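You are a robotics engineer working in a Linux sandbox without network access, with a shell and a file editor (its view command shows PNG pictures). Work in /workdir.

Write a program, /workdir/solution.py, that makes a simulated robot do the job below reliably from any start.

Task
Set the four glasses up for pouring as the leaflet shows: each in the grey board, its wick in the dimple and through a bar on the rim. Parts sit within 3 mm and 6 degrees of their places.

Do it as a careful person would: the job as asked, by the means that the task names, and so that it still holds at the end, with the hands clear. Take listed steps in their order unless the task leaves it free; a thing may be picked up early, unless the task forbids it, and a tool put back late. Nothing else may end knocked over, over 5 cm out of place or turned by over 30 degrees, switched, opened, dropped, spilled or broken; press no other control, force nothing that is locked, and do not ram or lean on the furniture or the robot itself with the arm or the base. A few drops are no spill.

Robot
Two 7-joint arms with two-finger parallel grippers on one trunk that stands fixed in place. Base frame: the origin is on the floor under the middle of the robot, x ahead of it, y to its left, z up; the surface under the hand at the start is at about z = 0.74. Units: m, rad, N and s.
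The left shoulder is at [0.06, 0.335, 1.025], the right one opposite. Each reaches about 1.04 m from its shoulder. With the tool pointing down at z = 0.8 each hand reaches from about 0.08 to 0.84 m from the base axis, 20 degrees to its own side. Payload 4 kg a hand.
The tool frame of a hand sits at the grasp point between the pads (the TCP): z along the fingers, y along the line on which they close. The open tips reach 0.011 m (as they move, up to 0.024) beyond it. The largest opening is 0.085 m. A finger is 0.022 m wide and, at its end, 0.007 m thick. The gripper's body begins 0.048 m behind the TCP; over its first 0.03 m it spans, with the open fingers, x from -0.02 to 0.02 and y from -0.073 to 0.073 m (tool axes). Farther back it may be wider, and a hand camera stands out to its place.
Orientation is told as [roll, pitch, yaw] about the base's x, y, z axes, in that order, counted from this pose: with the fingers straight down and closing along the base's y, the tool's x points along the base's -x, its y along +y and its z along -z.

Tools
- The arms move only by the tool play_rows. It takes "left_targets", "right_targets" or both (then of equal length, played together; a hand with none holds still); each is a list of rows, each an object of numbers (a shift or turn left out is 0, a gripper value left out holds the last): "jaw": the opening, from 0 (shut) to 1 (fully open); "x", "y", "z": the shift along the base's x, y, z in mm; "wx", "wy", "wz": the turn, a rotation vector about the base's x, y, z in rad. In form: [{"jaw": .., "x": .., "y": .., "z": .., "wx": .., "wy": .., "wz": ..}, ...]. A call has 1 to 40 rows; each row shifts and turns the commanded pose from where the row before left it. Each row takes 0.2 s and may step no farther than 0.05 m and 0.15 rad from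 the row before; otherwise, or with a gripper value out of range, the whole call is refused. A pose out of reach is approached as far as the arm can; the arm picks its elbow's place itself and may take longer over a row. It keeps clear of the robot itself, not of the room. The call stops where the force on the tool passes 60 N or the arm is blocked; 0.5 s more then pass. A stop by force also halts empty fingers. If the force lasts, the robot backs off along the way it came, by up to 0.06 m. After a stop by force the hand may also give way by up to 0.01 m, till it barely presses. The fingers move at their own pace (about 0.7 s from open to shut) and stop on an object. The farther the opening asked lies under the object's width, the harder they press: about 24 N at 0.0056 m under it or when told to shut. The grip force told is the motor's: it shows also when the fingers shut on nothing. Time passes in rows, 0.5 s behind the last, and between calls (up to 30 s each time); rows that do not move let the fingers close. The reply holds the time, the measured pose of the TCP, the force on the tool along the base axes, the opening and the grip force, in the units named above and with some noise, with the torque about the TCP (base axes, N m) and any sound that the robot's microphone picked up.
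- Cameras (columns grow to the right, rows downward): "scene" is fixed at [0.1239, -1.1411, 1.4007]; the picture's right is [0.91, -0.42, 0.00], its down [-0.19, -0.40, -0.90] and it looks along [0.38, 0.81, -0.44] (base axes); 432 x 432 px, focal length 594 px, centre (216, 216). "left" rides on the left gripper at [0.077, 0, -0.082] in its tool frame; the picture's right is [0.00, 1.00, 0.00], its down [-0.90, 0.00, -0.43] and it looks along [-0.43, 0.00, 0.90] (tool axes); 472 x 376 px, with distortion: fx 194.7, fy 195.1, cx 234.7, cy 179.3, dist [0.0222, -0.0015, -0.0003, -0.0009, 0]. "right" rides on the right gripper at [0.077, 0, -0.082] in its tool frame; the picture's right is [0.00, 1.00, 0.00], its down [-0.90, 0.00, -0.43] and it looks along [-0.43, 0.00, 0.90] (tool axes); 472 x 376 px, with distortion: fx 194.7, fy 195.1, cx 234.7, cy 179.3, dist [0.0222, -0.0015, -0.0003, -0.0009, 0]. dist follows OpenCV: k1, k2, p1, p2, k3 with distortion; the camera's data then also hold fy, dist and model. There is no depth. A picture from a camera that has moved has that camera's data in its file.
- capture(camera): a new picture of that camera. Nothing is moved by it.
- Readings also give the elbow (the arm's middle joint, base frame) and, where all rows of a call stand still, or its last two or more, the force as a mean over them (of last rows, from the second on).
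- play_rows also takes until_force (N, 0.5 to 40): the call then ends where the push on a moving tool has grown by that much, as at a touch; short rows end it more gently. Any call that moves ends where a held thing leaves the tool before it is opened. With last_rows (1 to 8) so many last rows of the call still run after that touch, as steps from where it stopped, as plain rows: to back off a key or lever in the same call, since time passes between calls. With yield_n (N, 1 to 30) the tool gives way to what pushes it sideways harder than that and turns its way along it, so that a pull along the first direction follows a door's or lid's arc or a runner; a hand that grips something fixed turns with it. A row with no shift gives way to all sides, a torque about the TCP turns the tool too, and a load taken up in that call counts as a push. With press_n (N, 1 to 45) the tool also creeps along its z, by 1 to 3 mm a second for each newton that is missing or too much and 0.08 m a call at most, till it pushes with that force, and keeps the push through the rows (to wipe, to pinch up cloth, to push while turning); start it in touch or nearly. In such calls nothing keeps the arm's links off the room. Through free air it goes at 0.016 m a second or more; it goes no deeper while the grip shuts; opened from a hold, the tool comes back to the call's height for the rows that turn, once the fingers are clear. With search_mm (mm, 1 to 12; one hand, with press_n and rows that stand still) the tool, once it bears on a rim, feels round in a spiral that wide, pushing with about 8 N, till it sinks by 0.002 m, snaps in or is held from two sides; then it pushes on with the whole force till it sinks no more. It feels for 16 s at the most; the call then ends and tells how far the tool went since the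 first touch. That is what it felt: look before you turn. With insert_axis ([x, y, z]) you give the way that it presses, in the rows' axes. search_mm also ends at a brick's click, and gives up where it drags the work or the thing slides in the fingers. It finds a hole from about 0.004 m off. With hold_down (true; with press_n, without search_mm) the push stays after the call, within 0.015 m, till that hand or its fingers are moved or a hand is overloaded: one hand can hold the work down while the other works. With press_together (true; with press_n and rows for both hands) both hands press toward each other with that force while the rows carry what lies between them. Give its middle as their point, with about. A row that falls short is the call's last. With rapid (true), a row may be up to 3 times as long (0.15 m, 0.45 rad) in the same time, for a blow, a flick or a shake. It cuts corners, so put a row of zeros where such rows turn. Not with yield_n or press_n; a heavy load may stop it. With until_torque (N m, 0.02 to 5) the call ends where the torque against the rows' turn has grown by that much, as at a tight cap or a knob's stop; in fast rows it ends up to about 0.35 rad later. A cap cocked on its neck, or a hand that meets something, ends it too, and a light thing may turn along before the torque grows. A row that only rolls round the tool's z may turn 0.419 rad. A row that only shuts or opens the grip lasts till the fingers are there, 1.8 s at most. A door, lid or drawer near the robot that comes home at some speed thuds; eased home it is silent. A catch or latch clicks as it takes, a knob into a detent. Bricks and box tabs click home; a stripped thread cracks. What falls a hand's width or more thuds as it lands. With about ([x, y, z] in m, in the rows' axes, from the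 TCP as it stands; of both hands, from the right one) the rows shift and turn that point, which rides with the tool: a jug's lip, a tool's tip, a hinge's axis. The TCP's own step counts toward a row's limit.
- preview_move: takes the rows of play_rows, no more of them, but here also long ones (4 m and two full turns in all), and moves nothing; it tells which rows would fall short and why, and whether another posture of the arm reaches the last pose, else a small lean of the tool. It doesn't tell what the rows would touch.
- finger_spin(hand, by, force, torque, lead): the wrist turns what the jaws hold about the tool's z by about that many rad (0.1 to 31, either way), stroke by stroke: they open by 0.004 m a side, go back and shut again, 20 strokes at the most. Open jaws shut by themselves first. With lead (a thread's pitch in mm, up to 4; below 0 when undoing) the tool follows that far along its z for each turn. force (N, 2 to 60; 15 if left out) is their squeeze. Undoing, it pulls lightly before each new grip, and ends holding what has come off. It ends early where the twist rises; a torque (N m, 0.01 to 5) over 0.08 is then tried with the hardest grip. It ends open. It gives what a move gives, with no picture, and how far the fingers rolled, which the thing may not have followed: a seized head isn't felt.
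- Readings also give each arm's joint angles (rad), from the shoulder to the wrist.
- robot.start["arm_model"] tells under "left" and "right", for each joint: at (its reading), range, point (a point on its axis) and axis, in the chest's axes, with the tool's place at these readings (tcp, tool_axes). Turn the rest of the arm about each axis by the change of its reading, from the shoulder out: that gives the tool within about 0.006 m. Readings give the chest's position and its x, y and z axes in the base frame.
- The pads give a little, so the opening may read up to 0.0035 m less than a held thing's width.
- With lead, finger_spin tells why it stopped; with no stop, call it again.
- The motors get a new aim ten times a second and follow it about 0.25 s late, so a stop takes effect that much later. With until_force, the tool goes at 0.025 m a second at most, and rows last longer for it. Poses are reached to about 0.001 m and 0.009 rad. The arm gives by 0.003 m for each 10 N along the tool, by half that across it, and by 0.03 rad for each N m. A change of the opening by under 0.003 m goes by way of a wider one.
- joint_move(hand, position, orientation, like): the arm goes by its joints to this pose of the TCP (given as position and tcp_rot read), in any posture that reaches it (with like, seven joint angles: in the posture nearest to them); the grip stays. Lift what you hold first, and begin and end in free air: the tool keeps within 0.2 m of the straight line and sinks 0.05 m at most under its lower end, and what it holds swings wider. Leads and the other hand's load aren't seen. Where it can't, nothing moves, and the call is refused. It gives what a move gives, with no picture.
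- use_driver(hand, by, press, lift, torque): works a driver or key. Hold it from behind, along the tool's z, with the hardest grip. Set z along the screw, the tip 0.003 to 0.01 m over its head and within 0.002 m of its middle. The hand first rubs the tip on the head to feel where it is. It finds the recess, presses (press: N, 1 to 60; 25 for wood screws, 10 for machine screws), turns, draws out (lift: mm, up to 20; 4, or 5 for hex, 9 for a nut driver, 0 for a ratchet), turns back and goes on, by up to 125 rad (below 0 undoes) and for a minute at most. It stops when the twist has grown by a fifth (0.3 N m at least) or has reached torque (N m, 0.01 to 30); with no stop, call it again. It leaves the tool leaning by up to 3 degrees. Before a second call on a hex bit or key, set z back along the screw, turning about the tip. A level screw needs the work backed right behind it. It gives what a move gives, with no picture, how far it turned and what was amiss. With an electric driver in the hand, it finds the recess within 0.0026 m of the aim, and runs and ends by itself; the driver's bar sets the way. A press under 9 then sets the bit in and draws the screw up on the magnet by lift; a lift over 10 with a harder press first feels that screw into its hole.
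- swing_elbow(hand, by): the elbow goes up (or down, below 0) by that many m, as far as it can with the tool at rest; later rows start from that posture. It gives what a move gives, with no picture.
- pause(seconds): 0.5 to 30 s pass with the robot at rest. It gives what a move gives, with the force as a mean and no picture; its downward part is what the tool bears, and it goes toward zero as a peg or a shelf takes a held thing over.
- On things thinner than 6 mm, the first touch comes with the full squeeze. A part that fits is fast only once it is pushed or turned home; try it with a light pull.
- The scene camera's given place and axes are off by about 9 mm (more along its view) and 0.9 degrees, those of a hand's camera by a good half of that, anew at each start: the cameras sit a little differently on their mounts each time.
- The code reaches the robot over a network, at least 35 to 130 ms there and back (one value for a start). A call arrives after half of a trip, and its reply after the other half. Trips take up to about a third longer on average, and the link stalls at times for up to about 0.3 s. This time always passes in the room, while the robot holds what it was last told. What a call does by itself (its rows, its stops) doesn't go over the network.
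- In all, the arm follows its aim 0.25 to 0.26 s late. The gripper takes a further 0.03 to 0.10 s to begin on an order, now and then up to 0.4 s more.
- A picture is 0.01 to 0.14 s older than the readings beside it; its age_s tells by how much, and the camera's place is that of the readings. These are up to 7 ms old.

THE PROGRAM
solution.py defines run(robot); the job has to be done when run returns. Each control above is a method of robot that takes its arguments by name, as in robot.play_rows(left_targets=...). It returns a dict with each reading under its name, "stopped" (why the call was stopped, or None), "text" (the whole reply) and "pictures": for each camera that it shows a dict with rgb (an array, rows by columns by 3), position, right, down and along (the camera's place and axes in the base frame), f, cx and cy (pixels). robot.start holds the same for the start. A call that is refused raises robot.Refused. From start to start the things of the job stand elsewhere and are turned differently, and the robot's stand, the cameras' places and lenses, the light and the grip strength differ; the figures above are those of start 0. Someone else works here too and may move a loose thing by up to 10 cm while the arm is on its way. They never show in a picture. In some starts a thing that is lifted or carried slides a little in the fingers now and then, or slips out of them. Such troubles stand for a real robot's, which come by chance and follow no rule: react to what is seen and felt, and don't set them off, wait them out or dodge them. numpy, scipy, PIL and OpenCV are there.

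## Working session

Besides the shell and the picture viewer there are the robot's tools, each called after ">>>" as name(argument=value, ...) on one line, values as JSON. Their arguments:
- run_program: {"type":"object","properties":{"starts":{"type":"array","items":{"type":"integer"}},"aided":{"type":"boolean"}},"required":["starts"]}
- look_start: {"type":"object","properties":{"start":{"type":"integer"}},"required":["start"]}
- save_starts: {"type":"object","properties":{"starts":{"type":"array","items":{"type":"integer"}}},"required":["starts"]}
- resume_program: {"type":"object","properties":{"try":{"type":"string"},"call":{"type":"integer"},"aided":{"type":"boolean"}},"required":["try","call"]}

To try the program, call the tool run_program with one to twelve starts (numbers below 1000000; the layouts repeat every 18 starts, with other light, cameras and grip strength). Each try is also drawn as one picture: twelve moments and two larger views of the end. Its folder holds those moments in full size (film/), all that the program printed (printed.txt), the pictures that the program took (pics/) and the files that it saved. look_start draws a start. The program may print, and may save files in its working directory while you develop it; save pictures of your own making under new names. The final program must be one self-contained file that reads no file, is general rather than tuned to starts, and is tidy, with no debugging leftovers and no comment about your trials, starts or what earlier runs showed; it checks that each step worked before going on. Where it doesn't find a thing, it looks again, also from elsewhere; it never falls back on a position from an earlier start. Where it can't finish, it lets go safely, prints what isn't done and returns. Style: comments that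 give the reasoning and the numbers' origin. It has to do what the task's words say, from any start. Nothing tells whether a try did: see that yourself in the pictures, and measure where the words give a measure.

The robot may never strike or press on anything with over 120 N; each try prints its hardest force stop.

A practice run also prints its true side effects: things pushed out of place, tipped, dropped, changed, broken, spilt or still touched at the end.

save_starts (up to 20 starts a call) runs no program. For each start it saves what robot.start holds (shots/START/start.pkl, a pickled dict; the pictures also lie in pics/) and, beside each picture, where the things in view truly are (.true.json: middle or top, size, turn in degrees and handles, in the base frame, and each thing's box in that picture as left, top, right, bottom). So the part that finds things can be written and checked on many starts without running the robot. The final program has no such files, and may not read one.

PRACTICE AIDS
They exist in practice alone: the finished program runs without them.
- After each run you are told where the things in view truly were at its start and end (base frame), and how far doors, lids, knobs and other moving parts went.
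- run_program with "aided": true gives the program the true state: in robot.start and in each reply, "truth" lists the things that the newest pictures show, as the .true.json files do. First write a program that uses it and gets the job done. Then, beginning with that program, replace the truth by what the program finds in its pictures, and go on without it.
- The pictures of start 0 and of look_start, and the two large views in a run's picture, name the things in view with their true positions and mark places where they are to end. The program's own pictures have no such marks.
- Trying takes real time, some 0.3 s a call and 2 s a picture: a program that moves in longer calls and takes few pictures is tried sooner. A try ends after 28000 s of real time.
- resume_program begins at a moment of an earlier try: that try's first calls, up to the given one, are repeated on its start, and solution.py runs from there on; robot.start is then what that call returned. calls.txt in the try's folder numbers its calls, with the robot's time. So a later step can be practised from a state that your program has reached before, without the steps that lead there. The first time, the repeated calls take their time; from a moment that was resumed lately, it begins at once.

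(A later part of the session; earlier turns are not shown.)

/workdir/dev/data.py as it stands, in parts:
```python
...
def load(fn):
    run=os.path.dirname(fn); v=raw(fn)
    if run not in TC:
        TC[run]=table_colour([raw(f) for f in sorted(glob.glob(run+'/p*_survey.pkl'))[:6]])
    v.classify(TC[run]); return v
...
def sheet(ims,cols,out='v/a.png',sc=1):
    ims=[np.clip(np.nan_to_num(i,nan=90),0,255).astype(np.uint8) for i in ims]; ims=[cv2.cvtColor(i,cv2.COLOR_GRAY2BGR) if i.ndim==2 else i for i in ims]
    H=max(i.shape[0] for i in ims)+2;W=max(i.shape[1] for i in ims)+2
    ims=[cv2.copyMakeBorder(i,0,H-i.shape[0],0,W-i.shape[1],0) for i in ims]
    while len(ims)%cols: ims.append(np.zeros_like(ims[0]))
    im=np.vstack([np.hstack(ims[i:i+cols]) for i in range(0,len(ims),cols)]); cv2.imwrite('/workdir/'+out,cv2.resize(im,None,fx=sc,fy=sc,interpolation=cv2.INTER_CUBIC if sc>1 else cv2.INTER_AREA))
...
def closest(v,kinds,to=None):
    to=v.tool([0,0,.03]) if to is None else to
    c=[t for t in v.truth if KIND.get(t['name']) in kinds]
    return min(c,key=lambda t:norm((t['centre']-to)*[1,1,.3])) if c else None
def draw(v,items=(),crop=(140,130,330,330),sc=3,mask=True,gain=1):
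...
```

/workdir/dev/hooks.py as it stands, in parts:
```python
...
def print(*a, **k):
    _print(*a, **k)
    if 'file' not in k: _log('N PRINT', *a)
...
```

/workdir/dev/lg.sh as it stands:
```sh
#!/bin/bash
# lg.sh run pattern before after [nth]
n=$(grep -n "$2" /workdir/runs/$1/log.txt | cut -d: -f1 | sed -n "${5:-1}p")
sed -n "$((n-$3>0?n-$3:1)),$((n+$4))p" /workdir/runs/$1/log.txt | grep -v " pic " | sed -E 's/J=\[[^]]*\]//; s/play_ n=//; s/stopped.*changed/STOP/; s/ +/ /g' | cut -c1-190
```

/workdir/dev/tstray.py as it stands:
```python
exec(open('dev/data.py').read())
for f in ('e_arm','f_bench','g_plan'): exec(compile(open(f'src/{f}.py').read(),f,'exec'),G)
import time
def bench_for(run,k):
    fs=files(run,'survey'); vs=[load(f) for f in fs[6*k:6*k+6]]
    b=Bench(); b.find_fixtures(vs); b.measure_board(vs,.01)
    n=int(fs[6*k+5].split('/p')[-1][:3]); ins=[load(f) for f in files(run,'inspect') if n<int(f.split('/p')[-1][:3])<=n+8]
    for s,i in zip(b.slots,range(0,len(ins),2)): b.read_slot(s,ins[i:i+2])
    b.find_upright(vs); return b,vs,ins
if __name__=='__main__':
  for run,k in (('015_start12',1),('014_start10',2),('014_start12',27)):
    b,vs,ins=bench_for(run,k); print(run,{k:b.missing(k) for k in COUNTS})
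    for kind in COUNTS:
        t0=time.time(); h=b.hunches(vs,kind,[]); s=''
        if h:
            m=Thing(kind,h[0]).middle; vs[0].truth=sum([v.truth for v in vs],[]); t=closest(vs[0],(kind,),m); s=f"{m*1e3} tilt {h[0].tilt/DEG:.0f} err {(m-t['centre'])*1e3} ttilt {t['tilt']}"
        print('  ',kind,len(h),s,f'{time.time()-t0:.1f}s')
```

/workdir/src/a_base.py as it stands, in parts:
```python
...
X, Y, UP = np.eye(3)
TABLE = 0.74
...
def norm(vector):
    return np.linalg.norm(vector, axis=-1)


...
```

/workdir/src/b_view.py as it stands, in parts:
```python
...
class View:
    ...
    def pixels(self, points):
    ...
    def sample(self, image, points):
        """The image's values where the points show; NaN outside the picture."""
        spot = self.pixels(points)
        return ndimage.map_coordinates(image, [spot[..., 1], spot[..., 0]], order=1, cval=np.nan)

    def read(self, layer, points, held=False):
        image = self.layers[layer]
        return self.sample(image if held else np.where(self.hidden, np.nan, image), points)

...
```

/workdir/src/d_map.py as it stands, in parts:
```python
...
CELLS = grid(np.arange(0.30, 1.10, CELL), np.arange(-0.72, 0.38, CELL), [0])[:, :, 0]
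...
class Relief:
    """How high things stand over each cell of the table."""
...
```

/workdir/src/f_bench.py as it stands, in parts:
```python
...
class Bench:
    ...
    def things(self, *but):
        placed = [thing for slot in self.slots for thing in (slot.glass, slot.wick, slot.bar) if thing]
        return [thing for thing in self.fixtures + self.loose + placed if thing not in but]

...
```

View /workdir/runs/017_start3/film.png

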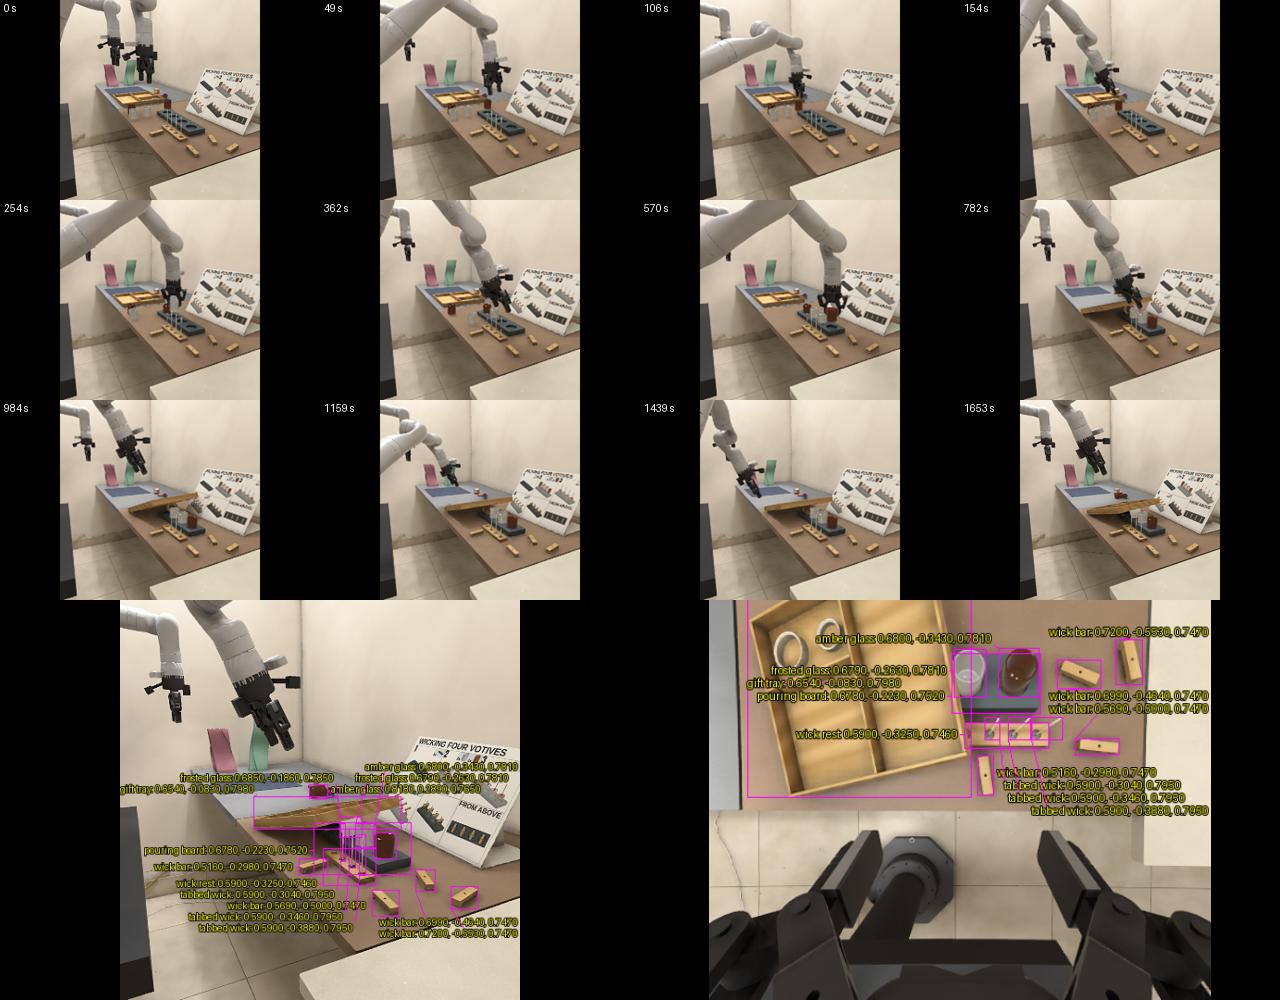

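```bash
cd /workdir; for s in 0 1 2; do echo == $s; grep -n "^N" runs/017_start$s/log.txt | grep "stray\|hunch\|DROP \|PRINT\|put\|plan" | awk '/DROP |PRINT/{f=1} f' | grep -v "plan \(amber\|frosted\)" | cut -c1-140 | sed 's/  */ /g; s/:N / /'; done
```

```text
== 0
60 PRINT Setback: the arm fell short of its goal
123 PRINT Setback: the amber glass is not where it was
267 PRINT Setback: the arm fell short of its goal
268 put frosted [636. 96. 743.8] tilt 9 [6.8 6.2 0.3]
396 plan wick [576.8 -95.7 748. ] [-45. 15. 0.] 0.003
415 DROP wick 0.2061568323768602 [617.6 -94.3 786.5]
420 PRINT Setback: the wick is not held as it should be
475 hunches wick 24 [616. -92.7 784.7]
484 hunches wick 24 [617.1 -91.6 782.9]
485 stray wick [617.5 -91. 787.5] tilt 177->177 z [ 0. 0. -10.] q=0.60 err [ 0.5 -0. 0.5] ttilt 0
486 plan wick [ 586.7 -137.4 748. ] [90. 15. 0.] 0.003
528 plan wick [ 595.1 -178. 748. ] [-30. 15. 0.] 0.003
540 DROP wick 0.3531559674342377 [ 650.3 -162.6 794.2]
545 PRINT Setback: the wick is not held as it should be
599 hunches wick 24 [ 650.2 -162. 783. ]
608 hunches wick 24 [ 650.2 -162.2 782.4]
609 stray wick [ 649.3 -162.3 798.5] tilt 179->179 z [ -0. -0. -10.] q=0.60 err [-0.7 -0.3 11.5] ttilt 0
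610 hunches wick 24 [616. -92.2 783.5]
619 hunches wick 24 [616.9 -92.2 783. ]
620 stray wick [617.3 -90.9 787.5] tilt 2->0 z [-0. -0. 10.] q=0.59 err [0.3 0.1 0.5] ttilt 0
621 plan wick [ 649.7 -161.7 846. ] [53. 44.1 0. ] 0.003
631 PRINT Setback: the wick is being moved
685 hunches wick 24 [ 650. -162. 782.3]
694 hunches wick 24 [ 649. -162. 787.7]
695 stray wick [ 648.8 -161.7 787.5] tilt 2->0 z [ 0. -0. 10.] q=0.60 err [-1.2 0.3 0.5] ttilt 0
696 plan wick [616.6 -92. 740. ] [ 0. 15. 0.] 0.003
732 plan wick [ 648.8 -161.7 740. ] [10.1 15. 0. ] 0.003
746 DROP wick 0.4782840916983414 [ 708.7 -141.6 847.7]
751 PRINT Setback: the wick is not held as it should be
806 plan wick [ 604.8 -218.5 748. ] [ 0. 15. 0.] 0.003
837 plan wick [ 578.3 -109.9 748. ] [ 0. 15. 0.] 0.003
841 PRINT Setback: the wick is not where it was
897 plan wick [ 578.6 -111.6 748. ] [ 0. 15. 0.] 0.003
901 PRINT Setback: the wick is not where it was
956 plan wick [ 578.8 -111.6 748. ] [ 0. 15. 0.] 0.003
960 PRINT Setback: the wick is not where it was
1015 hunches wick 24 [ 651.1 -114. 755. ]
1024 hunches wick 24 [ 650.5 -114.3 755.6]
1025 stray wick [ 652.3 -115.5 758.1] tilt 110->110 z [-8. 4. -3.] q=0.78 err [-1.7 -0.5 1.1] ttilt 109
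1026 plan wick [ 691.7 -136.5 774.2] [-28.1 49.9 0. ] 0.003
1037 put wick [ 540. -216. 740.] tilt 0 [-45. -60. 0.]
1042 plan wick [ 540. -216. 740.] [ 0. 15. 0.] 0.003
1081 plan bar [ 614.4 -353.4 740. ] [65.2 15. 0. ] 0.018
1096 DROP bar 0.2061568323768602 [ 625.3 -278.5 788.6]
1101 PRINT Setback: the bar is not held as it should be
1156 plan bar [ 618.7 -289.9 740. ] [72.6 15. 0. ] 0.018
1199 plan bar [ 851.7 -334.3 740. ] [ 3. 15. 0.] 0.068
1214 PRINT Setback: the arm fell short of its goal
1215 put bar [ 828. -336. 751.9] tilt 20 [-0.8 15.5 20.3]
1274 plan bar [ 826.4 -338.4 740. ] [-1.3 15. 0. ] 0.068
1312 plan bar [ 524.4 -341. 740. ] [-75.6 15. 0. ] 0.018
1346 plan bar [ 595.3 -444.3 740. ] [-58.6 15. 0. ] 0.018
1419 PRINT All four glasses are set up.
== 1
64 PRINT Setback: the arm fell short of its goal
65 put amber [612. 24. 754.2] tilt 34 [-44.7 -19.5 0.3]
162 PRINT Setback: the frosted glass is not where it was
267 PRINT Setback: the arm fell short of its goal
268 put frosted [468. 72. 758.3] tilt 47 [-22. -32.2 0. ]
402 plan wick [ 505.8 -180. 748. ] [-45. 15. 0.] 0.003
414 DROP wick 0.9489127010889282 [ 584.8 -140.7 829.6]
419 PRINT Setback: the wick is not held as it should be
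480 hunches wick 24 [ 526.1 -142. 745.2]
489 hunches wick 24 [ 528.2 -142.6 745.4]
490 stray wick [ 523.3 -142.3 750.5] tilt 86->86 z [10. 0. 1.] q=0.79 err [-3.7 0.7 6.5] ttilt 94
491 plan wick [ 475.9 -143.9 747.5] [ 1.9 -26.3 -0. ] 0.003
505 PRINT Setback: the wick is not held as it should be
564 hunches wick 24 [ 527.8 -142. 746. ]
573 hunches wick 24 [ 526.4 -142.4 745.6]
574 stray wick [ 525.2 -142.3 750.2] tilt 87->87 z [10. 0. 1.] q=0.79 err [-1.8 0.7 6.2] ttilt 94
575 plan wick [ 477.8 -143.6 747.5] [ 1.7 -26.7 0. ] 0.003
583 PRINT Setback: the wick is being moved
643 hunches wick 24 [ 528. -142. 746.6]
652 hunches wick 24 [ 528.4 -142. 746. ]
653 stray wick [ 523.5 -142.3 749.7] tilt 87->87 z [10. 0. 0.] q=0.79 err [-3.5 0.7 5.7] ttilt 94
654 plan wick [ 476.1 -143.9 747.5] [ 1.9 -27.3 0. ] 0.003
662 PRINT Setback: the wick is being moved
721 hunches wick 24 [ 527.4 -142. 746.1]
730 hunches wick 24 [ 525.4 -142.5 744. ]
731 stray wick [ 528.2 -142.4 745. ] tilt 93->94 z [-10. -0. -1.] q=0.79 err [1.2 0.6 1. ] ttilt 94
732 plan wick [ 575.6 -141. 748. ] [1.7 3.6 0. ] 0.003
743 put wick [ 587.5 -120. 747.5] tilt 90 [ 0. -0. 0.]
748 plan wick [ 587.4 -120. 748. ] [ 0. 33.6 0. ] 0.003
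759 put wick [ 540. -120. 740.] tilt 0 [ 90. -60. 0.]
764 plan wick [ 540. -120. 740.] [ 0. 15. 0.] 0.003
768 PRINT Setback: the wick is not where it was
828 hunches wick 24 [538. -95.5 782.6]
837 hunches wick 24 [538. -94.6 782.6]
838 stray wick [537.7 -93.5 787.5] tilt 3->0 z [ 0. -0. 10.] q=0.56 err [-1.3 0.5 0.5] ttilt 0
839 plan wick [537.7 -93.5 740. ] [ 5.5 15. 0. ] 0.003
871 plan wick [ 511.2 -223.3 748. ] [-45. 15. 0.] 0.003
884 DROP wick 0.41173300595185736 [ 537.3 -212.2 796.4]
889 PRINT Setback: the wick is not held as it should be
949 hunches wick 24 [ 540.2 -211.8 784. ]
958 hunches wick 24 [ 539.3 -213.6 783.2]
959 stray wick [ 538.8 -212.2 797.2] tilt 179->179 z [ -0. -0. -10.] q=0.55 err [-0.2 1.8 10.2] ttilt 0
960 plan wick [ 519.6 -306.2 748. ] [60. 15. 0.] 0.003
990 plan wick [ 515.4 -264.7 748. ] [ 0. 15. 0.] 0.003
1003 DROP wick 0.862006499325815 [ 620.3 -227.3 847.6]
1008 PRINT Setback: the wick is not held as it should be
1067 hunches wick 24 [ 540.2 -212.2 782.7]
1076 hunches wick 24 [ 539.7 -214.2 783.4]
1077 stray wick [ 539.2 -212.4 795.6] tilt 1->0 z [ 0. 0. 10.] q=0.57 err [0.2 1.6 8.6] ttilt 0
1078 hunches wick 24 [ 676. -236.6 765.4]
1087 hunches wick 24 [ 680.1 -236.4 770.3]
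1088 stray wick [ 674.5 -235.8 766.6] tilt 97->94 z [10. -1. -1.] q=0.76 err [ 1.5 0.2 -0.4] ttilt 97
1089 plan wick [ 539.2 -212.4 748.1] [-0.5 15. 0. ] 0.003
1109 PRINT Setback: the wick met something on its way down
1110 put wick [ 732. -288. 740.] tilt 0 [ 0.1 15.2 0.1]
1174 hunches wick 24 [ 675.8 -236. 764. ]
1183 hunches wick 24 [ 679.8 -236. 770. ]
1184 stray wick [ 674.2 -235.6 766.2] tilt 98->94 z [10. -1. -1.] q=0.76 err [ 1.2 0.4 -0.8] ttilt 97
1185 plan wick [ 729.2 -287.4 740. ] [ 0. 15. 0.] 0.003
1220 PRINT Setback: no wick shows within reach
1279 hunches wick 24 [ 675.5 -235.4 766.6]
1288 hunches wick 24 [ 678.4 -234.8 768.7]
1289 stray wick [ 676.8 -236.1 766.2] tilt 82->82 z [-10. 1. 1.] q=0.76 err [ 3.8 -0.1 -0.8] ttilt 97
1290 PRINT Setback: no wick shows within reach
1350 hunches wick 24 [ 675.4 -236.2 765.8]
1359 hunches wick 24 [ 679. -237. 769.5]
1360 stray wick [ 674.5 -235.7 765.9] tilt 98->94 z [10. -1. -1.] q=0.76 err [ 1.5 0.3 -1.1] ttilt 97
1361 PRINT Setback: no wick shows within reach
1363 PRINT Not done: socket 1 from the left lacks its bar; socket 2 from the left lacks its bar; socket 3 from the left lacks its bar; soc
== 2
64 PRINT Setback: the arm fell short of its goal
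65 put amber [732. -48. 750.7] tilt 25 [-90.2 -10.3 0.4]
132 PRINT Setback: the amber glass is not where it was
274 PRINT Setback: the arm fell short of its goal
275 put frosted [516. -48. 752.9] tilt 31 [ 2.5 -16.1 0.2]
406 plan wick [ 457.4 -121.7 748. ] [-30. 15. 0.] 0.003
419 DROP wick 0.8068744249393223 [ 602.1 -136.3 838.1]
424 PRINT Setback: the wick is not held as it should be
484 hunches wick 24 [ 812. -133.8 744. ]
493 hunches wick 11 [ 809.9 -166.3 746.1]
494 stray wick [ 810.6 -159. 749.7] tilt 87->87 z [-0. 10. 0.] q=0.50 err [159.6 0. -19.3] ttilt 95
495 plan wick [ 472.4 -161.2 748. ] [-30. 15. 0.] 0.003
534 plan wick [ 487.2 -200.3 748. ] [-30. 15. 0.] 0.003
553 DROP wick 1 [ 641.5 -175.1 845.4]
558 PRINT Setback: the wick is not held as it should be
617 hunches wick 24 [ 816.6 -199.1 740. ]
626 hunches wick 24 [ 810.6 -192.2 747.4]
627 stray wick [ 811.3 -193.7 745. ] tilt 96->94 z [-0. 10. -1.] q=0.47 err [160.3 -34.7 -24. ] ttilt 95
628 hunches wick 24 [ 818. -296.3 742.7]
637 hunches wick 0 
638 stray wick no guesses
639 hunches wick 24 [410.2 -66. 782. ]
649 hunches wick 0 
650 stray wick no guesses
651 hunches wick 24 [ 822. -409.5 740. ]
660 hunches wick 0 
661 stray wick no guesses
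662 plan wick [ 502. -240.2 748. ] [ 0. 15. 0.] 0.003
680 PRINT Setback: the wick met something on its way down
681 put wick [ 540. -168. 740.1] tilt 1 [ 0.1 15.6 0.2]
743 hunches wick 24 [ 816. -195.1 740. ]
752 hunches wick 4 [ 812. -220. 746.2]
753 stray wick [ 813.5 -242.6 745. ] tilt 91->94 z [ 0. -10. -0.] q=0.42 err [162.5 -83.6 -24. ] ttilt 95
754 hunches wick 24 [ 824. -407.9 740. ]
763 hunches wick 0 
764 stray wick no guesses
765 hunches wick 24 [ 651.9 -165. 793.1]
774 hunches wick 24 [ 666.4 -173. 795.1]
775 stray wick [ 654.2 -159.5 768.3] tilt 83->83 z [-9. 4. 1.] q=0.66 err [ 3.2 -0.5 -0.7] ttilt 95
776 plan wick [ 538.7 -168.6 740.1] [ 0. 15. 0.] 0.003
788 DROP wick 0.15619127724491377 [ 567.5 -177.1 795.4]
793 PRINT Setback: the wick is not held as it should be
852 hunches wick 24 [ 822. -356. 740.]
861 hunches wick 0 
862 stray wick no guesses
863 hunches wick 24 [ 584.3 -176. 778.5]
872 hunches wick 24 [ 585.6 -176. 784.3]
873 stray wick [ 589.2 -177.1 785.2] tilt 29->29 z [ 5. -0. 9.] q=0.74 err [-0.8 0.9 0.2] ttilt 30
874 hunches wick 24 [406.8 -28. 777.7]
883 hunches wick 0 
884 stray wick no guesses
885 hunches wick 24 [ 814. -170.7 741.8]
894 hunches wick 0 
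895 stray wick no guesses
896 plan wick [ 566.2 -175.1 743.6] [-5. 16. 0.] 0.003
907 put wick [ 492. -312. 740.] tilt 0 [ 0. 45. 0.]
910 PRINT Setback: the arm fell short of its goal
911 put wick [ 492. -312. 740.6] tilt 4 [-0.8 40.6 -0.2]
914 PRINT Setback: the arm fell short of its goal
975 hunches wick 24 [ 506. -295.8 784.2]
978 PRINT Setback: the arm fell short of its goal
1036 hunches wick 24 [ 506.2 -296. 782.6]
1039 PRINT Setback: the arm fell short of its goal
1097 hunches wick 24 [ 506.6 -284.5 782. ]
1107 hunches wick 24 [ 506. -294.5 783.4]
1108 stray wick [ 505.2 -294.1 792.8] tilt 2->0 z [ 0. -0. 10.] q=0.59 err [-0.8 0.9 5.8] ttilt 0
1109 hunches wick 24 [ 820. -292.8 740. ]
1118 hunches wick 12 [ 815.2 -329.1 745.2]
1119 stray wick [ 816. -309. 745.] tilt 90->94 z [-0. 10. 0.] q=0.50 err [ 165. -150. -24.] ttilt 95
1120 hunches wick 24 [ 658.5 -174. 788.1]
1129 hunches wick 5 [ 660.3 -163.4 789.3]
1130 stray wick [ 653.3 -157.5 784.3] tilt 130->130 z [ 7. -4. -6.] q=0.33 err [ 2.3 1.5 15.3] ttilt 95
1131 plan wick [ 505.2 -294.1 745.3] [-2.6 15. 0. ] 0.003
1155 PRINT Setback: the wick met something on its way down
1156 put wick [ 540. -168. 740.] tilt 0 [ 0. 14.9 0.2]
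1219 hunches wick 24 [ 818. -241.4 740. ]
1228 hunches wick 24 [ 814.1 -271.8 744.1]
1229 stray wick [ 815. -274.1 749. ] tilt 88->88 z [ 0. -10. 0.] q=0.46 err [ 164. -115.1 -20. ] ttilt 95
1230 hunches wick 24 [ 661.6 -167.9 784.3]
1239 hunches wick 10 [ 654.2 -160.4 785.9]
1240 stray wick [ 652.2 -158.6 769. ] tilt 95->94 z [ 9. -4. -1.] q=0.67 err [1.2 0.4 0. ] ttilt 95
1241 plan wick [ 539.4 -168. 740. ] [ 0. 15. 0.] 0.003
1259 PRINT Setback: the wick met something on its way down
1260 put wick [ 540. -168. 740.] tilt 0 [-0.2 15. 0. ]
1322 hunches wick 24 [ 814. -199.2 742.2]
1331 hunches wick 0 
1332 stray wick no guesses
1333 hunches wick 24 [ 409. -364.2 803.6]
1336 PRINT Setback: the arm fell short of its goal
1395 hunches wick 24 [ 656.2 -166. 789.9]
1404 hunches wick 24 [ 658.4 -162.6 786.8]
1405 stray wick [ 660.3 -160.6 772. ] tilt 73->73 z [-9. 4. 3.] q=0.45 err [ 9.3 -1.6 3. ] ttilt 95
1406 hunches wick 24 [ 816. -190. 740.]
1415 hunches wick 24 [ 811.1 -206.4 746.9]
1416 stray wick [ 811.2 -182.5 745. ] tilt 92->94 z [-0. 10. -0.] q=0.49 err [160.2 -23.5 -24. ] ttilt 95
1417 plan wick [ 539.8 -167.6 740. ] [ 0. 15. 0.] 0.003
1436 PRINT Setback: the wick met something on its way down
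1437 put wick [ 540. -168. 740.] tilt 0 [ 0.5 15.2 -0.1]
1443 PRINT Not done: socket 1 from the left lacks its bar; socket 2 from the left lacks its wick, bar; socket 3 from the left lacks its wi
```

```bash
cd /workdir; for d in runs/0{07,08,09,10,11,12,13,14,15}_*; do f=$d/log.txt; [ -f $f ] || continue; n=$(grep -c "left the tool" $f); echo "$d: $(grep -i 'PRINT' $f | grep -v 'no .* shows' | sed 's/N PRINT //; s/Setback: //; s/stopped in row//; s/(right hand)//; s/; the commanded.*//' | head -8 | tr '\n' '|' | cut -c1-330)"; done
```

```text
runs/008_start2: 
runs/008_start6: 
runs/009_start10: 
runs/009_start12: 
runs/009_start14: 
runs/009_start17: 
runs/009_start24: 
runs/009_start3: 
runs/009_start5: 
runs/009_start7: 
runs/009_start8: 
runs/009_start9: 
runs/014_start10: the bar is not where it was|the bar does not sit right|the amber glass is not where it was|the bar does not sit right|the arm fell short of its goal|the bar does not sit right|the bar has shifted in the fingers|the bar does not sit right|
runs/014_start12: the glass does not sit right|the bar does not sit right|the bar is not where it was|the bar does not sit right|the bar does not sit right|the bar has shifted in the fingers|the bar has shifted in the fingers|the bar has shifted in the fingers|
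runs/014_start6: the bar does not sit right|the bar does not sit right|the bar does not sit right|the bar has slid in the fingers|the bar has slid in the fingers|the bar has slid in the fingers|the bar has slid in the fingers|the bar has slid in the fingers|
runs/014_start8: the glass does not enter its socket|the bar does not sit right|the bar does not sit right|the bar does not sit right|the bar does not settle on the rim|the bar does not sit right|Not done: socket 1 from the left lacks its glass, wick, bar; socket 2 from the left lacks its glass, wick, bar; socket 3 from the left lacks its glass,
runs/015_start10: All four glasses are set up.|
runs/015_start12:  9 : the held thing left the tool|the wick is not where it was|the bar is not where it was|Not done: socket 1 from the left lacks its bar; socket 2 from the left lacks its bar; socket 3 from the left lacks its bar; socket 4 from the left lacks its wick, bar|
runs/015_start6: the frosted glass has slid in the fingers|All four glasses are set up.|
runs/015_start8: the glass does not enter its socket| 4 : the held thing left the tool|All four glasses are set up.|
```

```bash
cd /workdir; dev/lg.sh 017_start2 "put wick \[ 492" 1 12; sed -n 905,916p runs/017_start2/log.txt | grep -o "J=\[[^]]*\]"; sed -n 916,935p runs/017_start2/log.txt | grep -v " pic"| cut -c1-170;  sed -n 975,979p runs/017_start2/log.txt| cut -c1-190
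```

```text
 #787 4 t=1336.0 [ 575.7 -176.7 827.7] [-3.9 16.4 0.2] gap=2.9 F=[0.1, 1.5, -0.7] cmd [ 0. 0. 25.] HELD wick [ 1.8 -0.4 -0.7] tilt 29
N put wick [ 492. -312. 740.] tilt 0 [ 0. 45. 0.]
 #788 13 t=1340.1 [ 488.2 -289.2 839.9] [-0.7 40.1 0.2] gap=2.9 F=[0.6, -0.4, 0.5] cmd [-104.2 -135.3 -0.9] HELD wick [2.2 0.4 0.1] tilt 6
 #789 1 t=1341.3 [ 487.7 -290.5 839.2] [-0.8 40.5 -0.2] gap=2.9 F=[1.1, -0.1, 0.1] cmd [-16.7 -22.8 -13.1] HELD wick [ 1.6 -0.2 0.7] tilt 5
N PRINT Setback: the arm fell short of its goal
N put wick [ 492. -312. 740.6] tilt 4 [-0.8 40.6 -0.2]
 #791 5 t=1343.8 [ 487.4 -292.9 839.2] [-0.6 40.4 0. ] gap=2.9 F=[-0.6, 0.0, 0.4] cmd [-11.9 -21.1 -10.8] HELD wick [1.9 0.1 0.7] tilt 5
 #792 1 t=1344.6 [ 486.9 -294.1 838.6] [-0.6 40.4 0. ] gap=2.9 F=[0.1, -0.7, 0.2] cmd [-11.4 -18.7 -10.4] HELD wick [1.4 0.3 0.3] tilt 5
N PRINT Setback: the arm fell short of its goal
 #793 33 t=1347.9 [ 489.7 -294.3 804. ] [-0.6 39.8 -0.1] gap=2.9 F=[0.0, 0.7, -0.5] cmd [ 0. 0. -98.6] HELD wick [1.7 0.5 0.1] tilt 6
 #794 1 t=1348.9 [ 489.6 -294.3 804. ] [-0.6 39.8 -0.1] gap=10.8 F=[0.2, -0.6, 1.0] cmd [0 0 0] HELD wick [-2.2 -0.5 -4.9] tilt 1
 #795 2 t=1349.9 [ 490.4 -293.8 858.3] [-0.6 39.7 -0.1] gap=10.8 F=[-0.2, -0.2, 0.8] cmd [ 0. 0. 55.] 
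 #796 8 t=1352.2 [ 459. -249. 1030.5] [-0.1 25.1 -0.1] gap=10.8 F=[0.0, -0.6, 0.3] cmd [-30.4 43.8 171.7] 
 #797 joint n=0 t=1359.0 [ 460.5 -250.3 1030.5] [ 0.1 24.9 0. ] gap=10.8 F=[-0.2, -0.4, -0.6] cmd [0 0 0] 
J=[ 0.1  0.7 -0.4  1.8  0.9  0.5 -1.2]
J=[ 0.   0.7 -0.5  1.8  0.8  0.6 -1.1]
J=[-0.3  0.6 -0.7  2.5  2.5  0.8 -2.6]
J=[-0.4  0.7 -0.9  2.5  2.4  0.9 -2.4]
J=[-0.6  0.9 -1.1  2.5  2.3  1.1 -2.3]
J=[-0.6  0.9 -1.2  2.5  2.2  1.2 -2.2]
J=[-0.6  1.5 -1.5  2.5  2.2  1.7 -1.9]
J=[-0.6  1.5 -1.5  2.5  2.2  1.7 -1.9]
   #794 play_ n=1 t=1348.9 [ 489.6 -294.3  804. ] [-0.6 39.8 -0.1] gap=10.8 F=[0.2, -0.6, 1.0] J=[-0.6  1.5 -1.5  2.5  2.2  1.7 -1.9]  cmd [0 0 0] HELD wick [-2.2 -0.5 -4
   #795 play_ n=2 t=1349.9 [ 490.4 -293.8  858.3] [-0.6 39.7 -0.1] gap=10.8 F=[-0.2, -0.2, 0.8] J=[-0.7  1.3 -1.7  2.5  2.   1.6 -1.9]  cmd [ 0.  0. 55.] 
   #796 play_ n=8 t=1352.2 [ 459.  -249.  1030.5] [-0.1 25.1 -0.1] gap=10.8 F=[0.0, -0.6, 0.3] J=[-0.7  1.  -2.1  2.   1.3  1.7 -1.5]  cmd [-30.4  43.8 171.7] 
   #797 joint n=0 t=1359.0 [ 460.5 -250.3 1030.5] [ 0.1 24.9  0. ] gap=10.8 F=[-0.2, -0.4, -0.6] J=[ 0.1 -0.  -0.1  2.   0.2  0.7 -0.4]  cmd [0 0 0] 
   #798 play_ n=6 t=1360.8 [ 483.8 -441.7 1028.8] [ 0.2 24.8  0. ] gap=85.0 F=[0.7, -0.3, 0.2] J=[-0.2  0.1  0.2  1.9 -0.3  0.7  0.5]  cmd [  23.  -191.1   -0.5] 
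   #801 play_ n=8 t=1364.9 [ 484.5 -182.9 1031.7] [-0.3 25.2 -0.2] gap=85.0 F=[-0.5, -0.7, 0.3] J=[ 0.3  0.1 -0.2  1.9  0.3  0.8 -0.7]  cmd [ -0.2 259.7   0.9] 
   #804 play_ n=8 t=1368.2 [ 481.8   80.9 1027.6] [-0.3 25.2 -0.3] gap=85.0 F=[-0.5, -1.0, -0.1] J=[ 0.8  0.5 -0.2  1.3  0.5  1.1 -1.2]  cmd [ -1.1 261.4  -1.8] 
   #807 play_ n=7 t=1371.5 [ 704.    66.7 1029.9] [-0.1 24.9  0.3] gap=85.0 F=[-0.2, -0.2, 0.5] J=[ 0.6  0.9 -0.2  0.5  0.5  1.3 -0.7]  cmd [221.6 -11.8   2. ] 
   #810 play_ n=8 t=1374.9 [ 702.8 -180.1 1030.1] [ 0.5 25.   0.4] gap=85.0 F=[0.4, 0.4, 0.4] J=[ 0.1  0.6 -0.3  1.2  0.4  1.  -0.5]  cmd [  -0.4 -248.2   -0.6] 
   #813 play_ n=8 t=1378.2 [ 702.9 -442.8 1030.7] [ 0.2 24.9  0.3] gap=85.0 F=[-0.4, 0.3, -1.0] J=[-0.5  0.6 -0.4  1.2  0.2  0.9  0.1]  cmd [   0.2 -261.2    0. ] 
N find_fixtures rest [ 479.4 -180.7  740. ] tilt 0 d=0.9 q=0.65 err [0.4 0.3 0.5] ttilt 0
N measure_board board [ 630.4 -219.1  740. ] tilt 0 d=1.2 q=0.54 err [0.4 0.9 0.5] ttilt 0 dyaw 0.1
   #816 play_ n=23 t=1389.2 [ 544.7 -217.7  884.2] [-0.  24.8 -0.3] gap=85.0 F=[-1.1, 0.7, 0.8] J=[ 0.3  0.4 -0.   2.   0.5  0.3 -0.8]  cmd [-157.8  224.5 -145.8] 
N hunches wick 24 [ 506.  -295.8  784.2]
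   #840 play_ n=19 t=1433.6 [ 372.7 -304.1  888.4] [ 0.1 24.7  0. ] gap=85.0 F=[-0.8, 0.5, -0.7] J=[-1.   0.5 -1.5  2.5  1.4  0.6 -1.6]  cmd [-184.4  163.1    2.6] 
   #841 play_ n=1 t=1434.4 [ 370.  -302.1  888.3] [ 0.  24.6 -0.1] gap=85.0 F=[-0.8, -0.1, -0.6] J=[-1.   0.5 -1.5  2.5  1.4  0.6 -1.6]  cmd [-11.8   8.3  -0.3] 
N PRINT Setback: the arm fell short of its goal
   #842 play_ n=8 t=1436.6 [ 460.1 -250.2 1029.1] [ 0.  24.9 -0.1] gap=85.0 F=[0.6, 0.5, -0.3] J=[-1.   0.5 -1.7  2.   0.9  1.  -1.1]  cmd [ 90.   52.1 141.7] 
```

```bash
cd /workdir; python3 - <<'E'
import re,glob
for f in sorted(glob.glob('runs/01[0-6]_*/log.txt')):
    L=open(f).read().split('\n'); prev=None; out=[]; nplan=0
    for i,l in enumerate(L):
        if l.startswith('N plan'): prev=None; nplan+=1; t0=None
        m=re.search(r'#(\d+).*n=(\d+) t=([\d.]+).*gap=([\d.]+).*HELD (\w+) \[(.*?)\] tilt (\d+)',l)
        if m:
            z=float(m[6].split()[2])
            if prev is not None and abs(z-prev)>3: out.append(f"#{m[1]} n={m[2]} {m[5]} dz {z-prev:.0f} gap {m[4]}")
            prev=z
        if 'left the tool' in l and '#' in l: out.append('OUT '+l.strip()[:24])
    print(f[5:-8],nplan,out[:14])
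E
```

```text
014_start10 16 []
014_start12 16 []
014_start6 17 ['#1186 n=18 bar dz -7 gap 17.8', '#1249 n=18 bar dz -5 gap 18.1', '#1309 n=18 bar dz -5 gap 18.2', '#1373 n=18 bar dz -6 gap 18.4', '#1433 n=18 bar dz -7 gap 18.0', '#1497 n=18 bar dz -6 gap 17.9']
014_start8 14 ['#1262 n=20 bar dz -4 gap 17.9']
015_start10 12 []
015_start12 10 ['#247 n=9 wick dz -68 gap 0.0', 'OUT #247 play_ n=9 t=386.6 [']
015_start6 13 ['#112 n=29 frosted dz -24 gap 49.2', '#115 n=15 frosted dz 25 gap 49.2', '#379 n=1 bar dz -3 gap 26.2']
015_start8 14 ['#142 n=31 amber dz -5 gap 48.7', '#145 n=3 amber dz 6 gap 48.7', '#301 n=11 wick dz -5 gap 0.1', 'OUT #301 play_ n=11 t=471.9 ', '#465 n=1 bar dz -3 gap 26.4']
016_start12 9 ['#89 n=19 wick dz 8 gap 2.8', '#91 n=1 wick dz -5 gap 10.5', '#106 n=19 wick dz 6 gap 2.8', '#276 n=1 bar dz -3 gap 26.3', '#337 n=21 bar dz -3 gap 68.2']
```

```bash
cd /workdir; export OMP_NUM_THREADS=1; cat > dev/vw.py <<'E'
exec(open('dev/data.py').read())
import re
def cases(runs):
    out=[]
    for run in runs:
        pics=[]; first=None
        for l in open(f'runs/{run}/log.txt'):
            m=re.match(r' pic (\d+) find_strays',l)
            if m: pics.append(int(m[1]))
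            m=re.match(r'N hunches (\w+) \d+ \[(.*)\]',l)
            if m and not len(pics): first=np.array(m[2].split(),float)/1e3
            m=re.match(r'N stray (\w+) ',l)
            if m and len(pics)>=4:
                out.append((run,m[1],[f'runs/{run}/p{n:03d}_find_strays.pkl' for n in pics[-4:]],first,l.strip())); pics=[]
            if 'PRINT' in l: pics=[]
    return out
if __name__=='__main__':
    C=[c for c in cases(['016_start12','017_start0','017_start1','017_start2','017_start3']) if c[1]=='wick']
    for i,c in enumerate(C): print(i,c[0],c[2][0][-21:-17],c[4][8:110])
    ims=[]
    for i in map(int,sys.argv[1:]):
        for f in C[i][2]:
            v=load(f); t=closest(v,('wick',),C[i][3]); p=t['centre'] if norm(t['centre']-C[i][3])<.06 else C[i][3]; u=v.pixels(np.array(p)).astype(int); u=np.clip(u,55,[415,320])
            ims.append(draw(v,crop=(u[0]-55,u[1]-55,u[0]+55,u[1]+55),sc=2,mask=False))
    if ims: sheet(ims,8)
E
python3 dev/vw.py 0 1 2 6 7 14 21 29 33 44; python3 -c "
import pickle;d=pickle.load(open('/workdir/runs/017_start0/p001_survey.pkl','rb'));print([t for t in d['truth'] if 'tabbed' in t['name']][0])"
```

```text
0 016_start12 /p02 wick [ 584.9 -223.2  804.7] tilt 178->178 z [ -0.   0. -10.] q=0.52 err [-0.1  0.8  4.7] ttilt 0
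1 016_start12 /p04 wick [ 590.3 -330.2  745. ] tilt 94->94 z [-9.  3. -1.] q=0.79 err [ 0.3 -0.2  1. ] ttilt 94
2 017_start0 /p10 wick [617.5 -91.  787.5] tilt 177->177 z [  0.   0. -10.] q=0.60 err [ 0.5 -0.   0.5] ttilt 0
3 017_start0 /p12 wick [ 649.3 -162.3  798.5] tilt 179->179 z [ -0.  -0. -10.] q=0.60 err [-0.7 -0.3 11.5] ttilt 0
4 017_start0 /p13 wick [617.3 -90.9 787.5] tilt 2->0 z [-0. -0. 10.] q=0.59 err [0.3 0.1 0.5] ttilt 0
5 017_start0 /p15 wick [ 648.8 -161.7  787.5] tilt 2->0 z [ 0. -0. 10.] q=0.60 err [-1.2  0.3  0.5] ttilt 0
6 017_start0 /p22 wick [ 652.3 -115.5  758.1] tilt 110->110 z [-8.  4. -3.] q=0.78 err [-1.7 -0.5  1.1] ttilt 109
7 017_start1 /p10 wick [ 523.3 -142.3  750.5] tilt 86->86 z [10.  0.  1.] q=0.79 err [-3.7  0.7  6.5] ttilt 94
8 017_start1 /p12 wick [ 525.2 -142.3  750.2] tilt 87->87 z [10.  0.  1.] q=0.79 err [-1.8  0.7  6.2] ttilt 94
9 017_start1 /p14 wick [ 523.5 -142.3  749.7] tilt 87->87 z [10.  0.  0.] q=0.79 err [-3.5  0.7  5.7] ttilt 94
10 017_start1 /p16 wick [ 528.2 -142.4  745. ] tilt 93->94 z [-10.  -0.  -1.] q=0.79 err [1.2 0.6 1. ] ttilt 94
11 017_start1 /p18 wick [537.7 -93.5 787.5] tilt 3->0 z [ 0. -0. 10.] q=0.56 err [-1.3  0.5  0.5] ttilt 0
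12 017_start1 /p21 wick [ 538.8 -212.2  797.2] tilt 179->179 z [ -0.  -0. -10.] q=0.55 err [-0.2  1.8 10.2] ttilt 0
13 017_start1 /p23 wick [ 539.2 -212.4  795.6] tilt 1->0 z [ 0.  0. 10.] q=0.57 err [0.2 1.6 8.6] ttilt 0
14 017_start1 /p24 wick [ 674.5 -235.8  766.6] tilt 97->94 z [10. -1. -1.] q=0.76 err [ 1.5  0.2 -0.4] ttilt 97
15 017_start1 /p26 wick [ 674.2 -235.6  766.2] tilt 98->94 z [10. -1. -1.] q=0.76 err [ 1.2  0.4 -0.8] ttilt 97
16 017_start1 /p28 wick [ 676.8 -236.1  766.2] tilt 82->82 z [-10.   1.   1.] q=0.76 err [ 3.8 -0.1 -0.8] ttilt 97
17 017_start1 /p30 wick [ 674.5 -235.7  765.9] tilt 98->94 z [10. -1. -1.] q=0.76 err [ 1.5  0.3 -1.1] ttilt 97
18 017_start2 /p10 wick [ 810.6 -159.   749.7] tilt 87->87 z [-0. 10.  0.] q=0.50 err [159.6   0.  -19.3] ttilt 95
19 017_start2 /p12 wick [ 811.3 -193.7  745. ] tilt 96->94 z [-0. 10. -1.] q=0.47 err [160.3 -34.7 -24. ] ttilt 95
20 017_start2 /p13 wick no guesses
21 017_start2 /p13 wick no guesses
22 017_start2 /p13 wick no guesses
23 017_start2 /p16 wick [ 813.5 -242.6  745. ] tilt 91->94 z [  0. -10.  -0.] q=0.42 err [162.5 -83.6 -24. ] ttilt 95
24 017_start2 /p16 wick no guesses
25 017_start2 /p16 wick [ 654.2 -159.5  768.3] tilt 83->83 z [-9.  4.  1.] q=0.66 err [ 3.2 -0.5 -0.7] ttilt 95
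26 017_start2 /p18 wick no guesses
27 017_start2 /p19 wick [ 589.2 -177.1  785.2] tilt 29->29 z [ 5. -0.  9.] q=0.74 err [-0.8  0.9  0.2] ttilt 30
28 017_start2 /p19 wick no guesses
29 017_start2 /p20 wick no guesses
30 017_start2 /p24 wick [ 505.2 -294.1  792.8] tilt 2->0 z [ 0. -0. 10.] q=0.59 err [-0.8  0.9  5.8] ttilt 0
31 017_start2 /p25 wick [ 816. -309.  745.] tilt 90->94 z [-0. 10.  0.] q=0.50 err [ 165. -150.  -24.] ttilt 95
32 017_start2 /p25 wick [ 653.3 -157.5  784.3] tilt 130->130 z [ 7. -4. -6.] q=0.33 err [ 2.3  1.5 15.3] ttilt 95
33 017_start2 /p27 wick [ 815.  -274.1  749. ] tilt 88->88 z [  0. -10.   0.] q=0.46 err [ 164.  -115.1  -20. ] ttilt 95
34 017_start2 /p28 wick [ 652.2 -158.6  769. ] tilt 95->94 z [ 9. -4. -1.] q=0.67 err [1.2 0.4 0. ] ttilt 95
35 017_start2 /p30 wick no guesses
36 017_start2 /p32 wick [ 660.3 -160.6  772. ] tilt 73->73 z [-9.  4.  3.] q=0.45 err [ 9.3 -1.6  3. ] ttilt 95
37 017_start2 /p32 wick [ 811.2 -182.5  745. ] tilt 92->94 z [-0. 10. -0.] q=0.49 err [160.2 -23.5 -24. ] ttilt 95
38 017_start3 /p10 wick [622.9 177.6 768.4] tilt 89->94 z [-10.   0.   0.] q=0.67 err [-40.1 279.6 -33.6] ttilt 24
39 017_start3 /p13 wick [767.5  73.  782.9] tilt 71->71 z [ 1. -9.  3.] q=0.76 err [103.5 227.    3.9] ttilt 78
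40 017_start3 /p17 wick [624.8 114.1 768.6] tilt 90->94 z [-10.  -0.  -0.] q=0.77 err [-34.2 259.1  -6.4] ttilt 81
41 017_start3 /p19 wick [647.9 115.  768.5] tilt 90->94 z [10.  0.  0.] q=0.75 err [-11.1 260.   -6.5] ttilt 81
42 017_start3 /p24 wick [620.1 114.3 768.2] tilt 90->94 z [10.  0.  0.] q=0.76 err [-38.9 259.3  -6.8] ttilt 81
{'name': 'tabbed wick', 'centre': [0.577, -0.096, 0.795], 'size': [0.015, 0.015, 0.095], 'yaw': -77.0, 'tilt': 0, 'foot_top_z': [0.748, 0.843]}Traceback (most recent call last):
  File "/workdir/dev/vw.py", line 22, in <module>
    for f in C[i][2]:
             ~^^^
IndexError: list index out of range
```

```bash
cd /workdir; export OMP_NUM_THREADS=1; python3 dev/vw.py 0 1 2 6 7 14 25 27 18 38 >/dev/null
```

```text
(no output)
```

View /workdir/v/a.png

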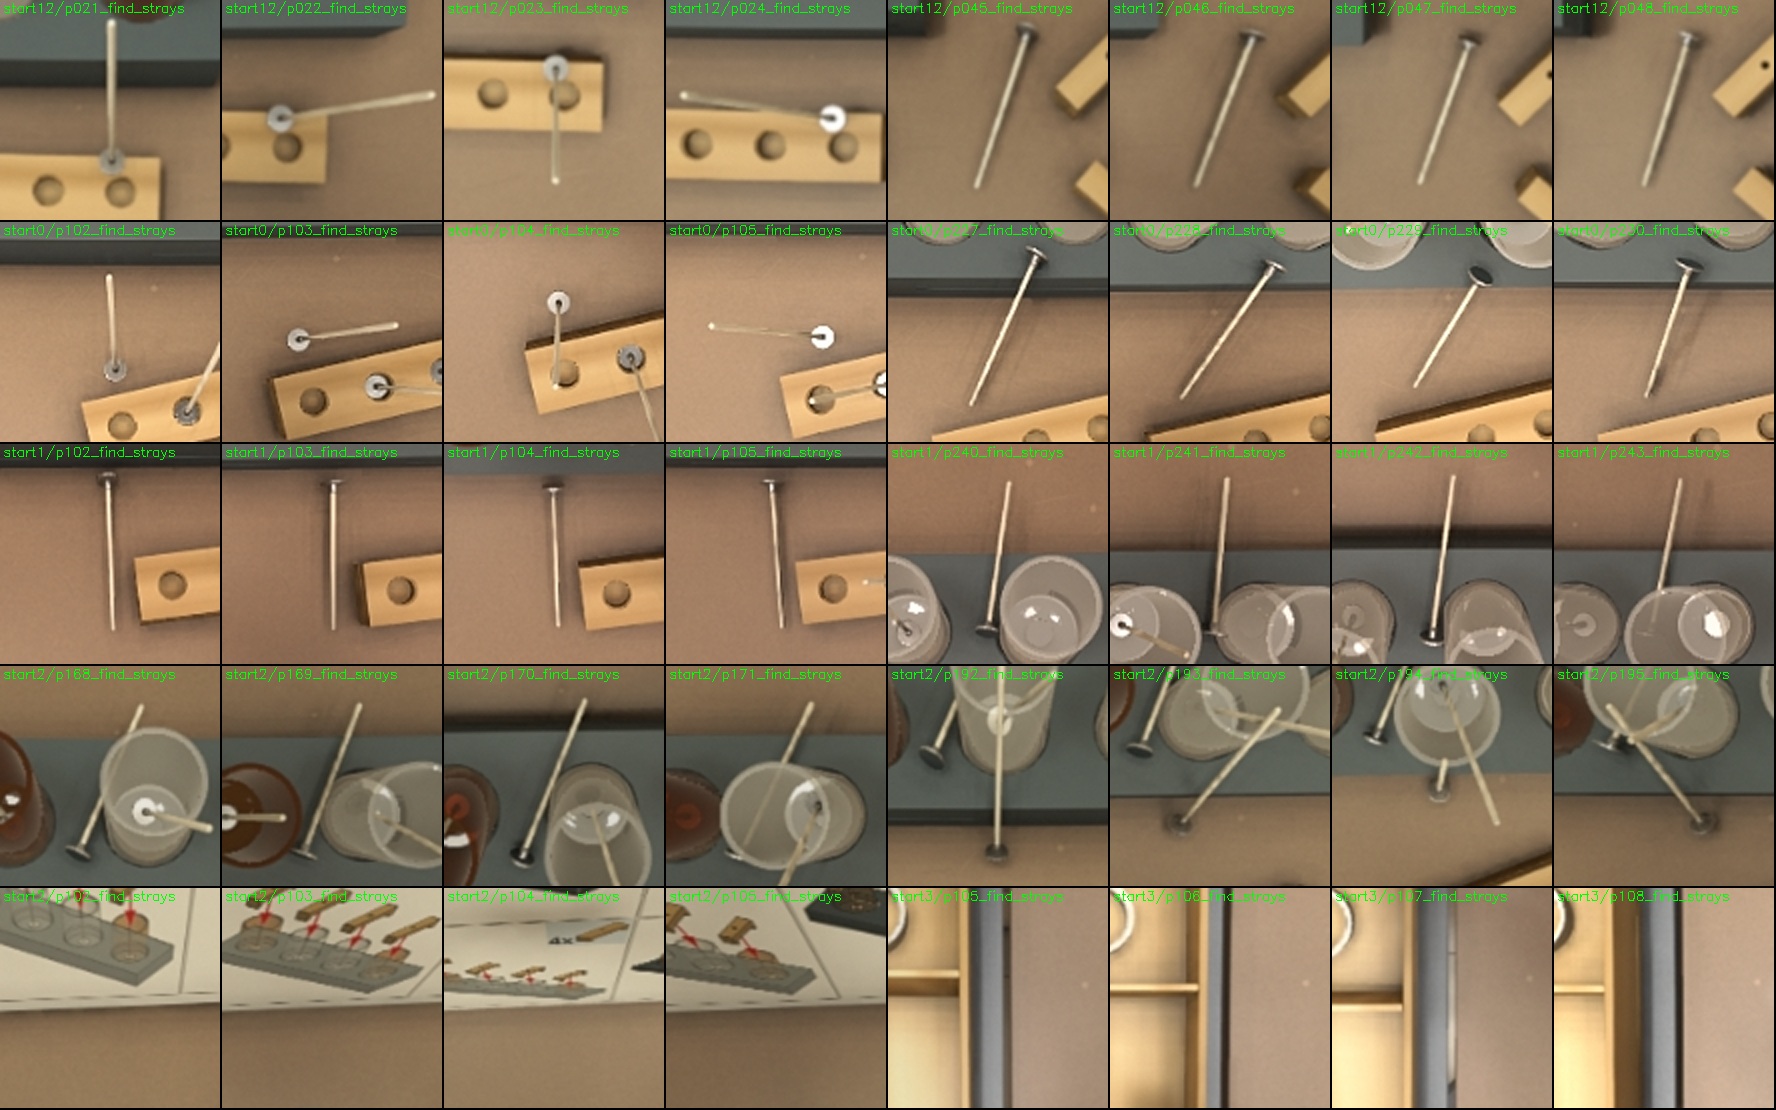

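```bash
cd /workdir; export OMP_NUM_THREADS=1; cat > /tmp/t.py <<'E'
exec(open('dev/tstray.py').read().split("if __name__")[0])
ims=[]
for run,k in (('017_start3',4),('017_start2',4),('017_start0',4)):
    b,vs,ins=bench_for(run,k)
    im=np.stack([mosaic_rgb for mosaic_rgb in [np.nanmedian([v.sample(v.rgb[...,i],CELLS+UP*TABLE) for v in vs],0) for i in (2,1,0)]],-1)
    im=np.nan_to_num(im); im[abs(b.inland)<.003]=(0,255,0); R=Relief(b.things()).heights>TABLE+.001; im[R^ndimage.binary_erosion(R)]=(255,0,255)
    ims+=[im[::-1,::-1], np.clip(b.room*5000,0,255)[::-1,::-1]]
sheet(ims,2)
E
python3 /tmp/t.py 2>&1 | tail -3
```

```text
/tmp/t.py:5: RuntimeWarning: All-NaN slice encountered
  im=np.stack([mosaic_rgb for mosaic_rgb in [np.nanmedian([v.sample(v.rgb[...,i],CELLS+UP*TABLE) for v in vs],0) for i in (2,1,0)]],-1)
```

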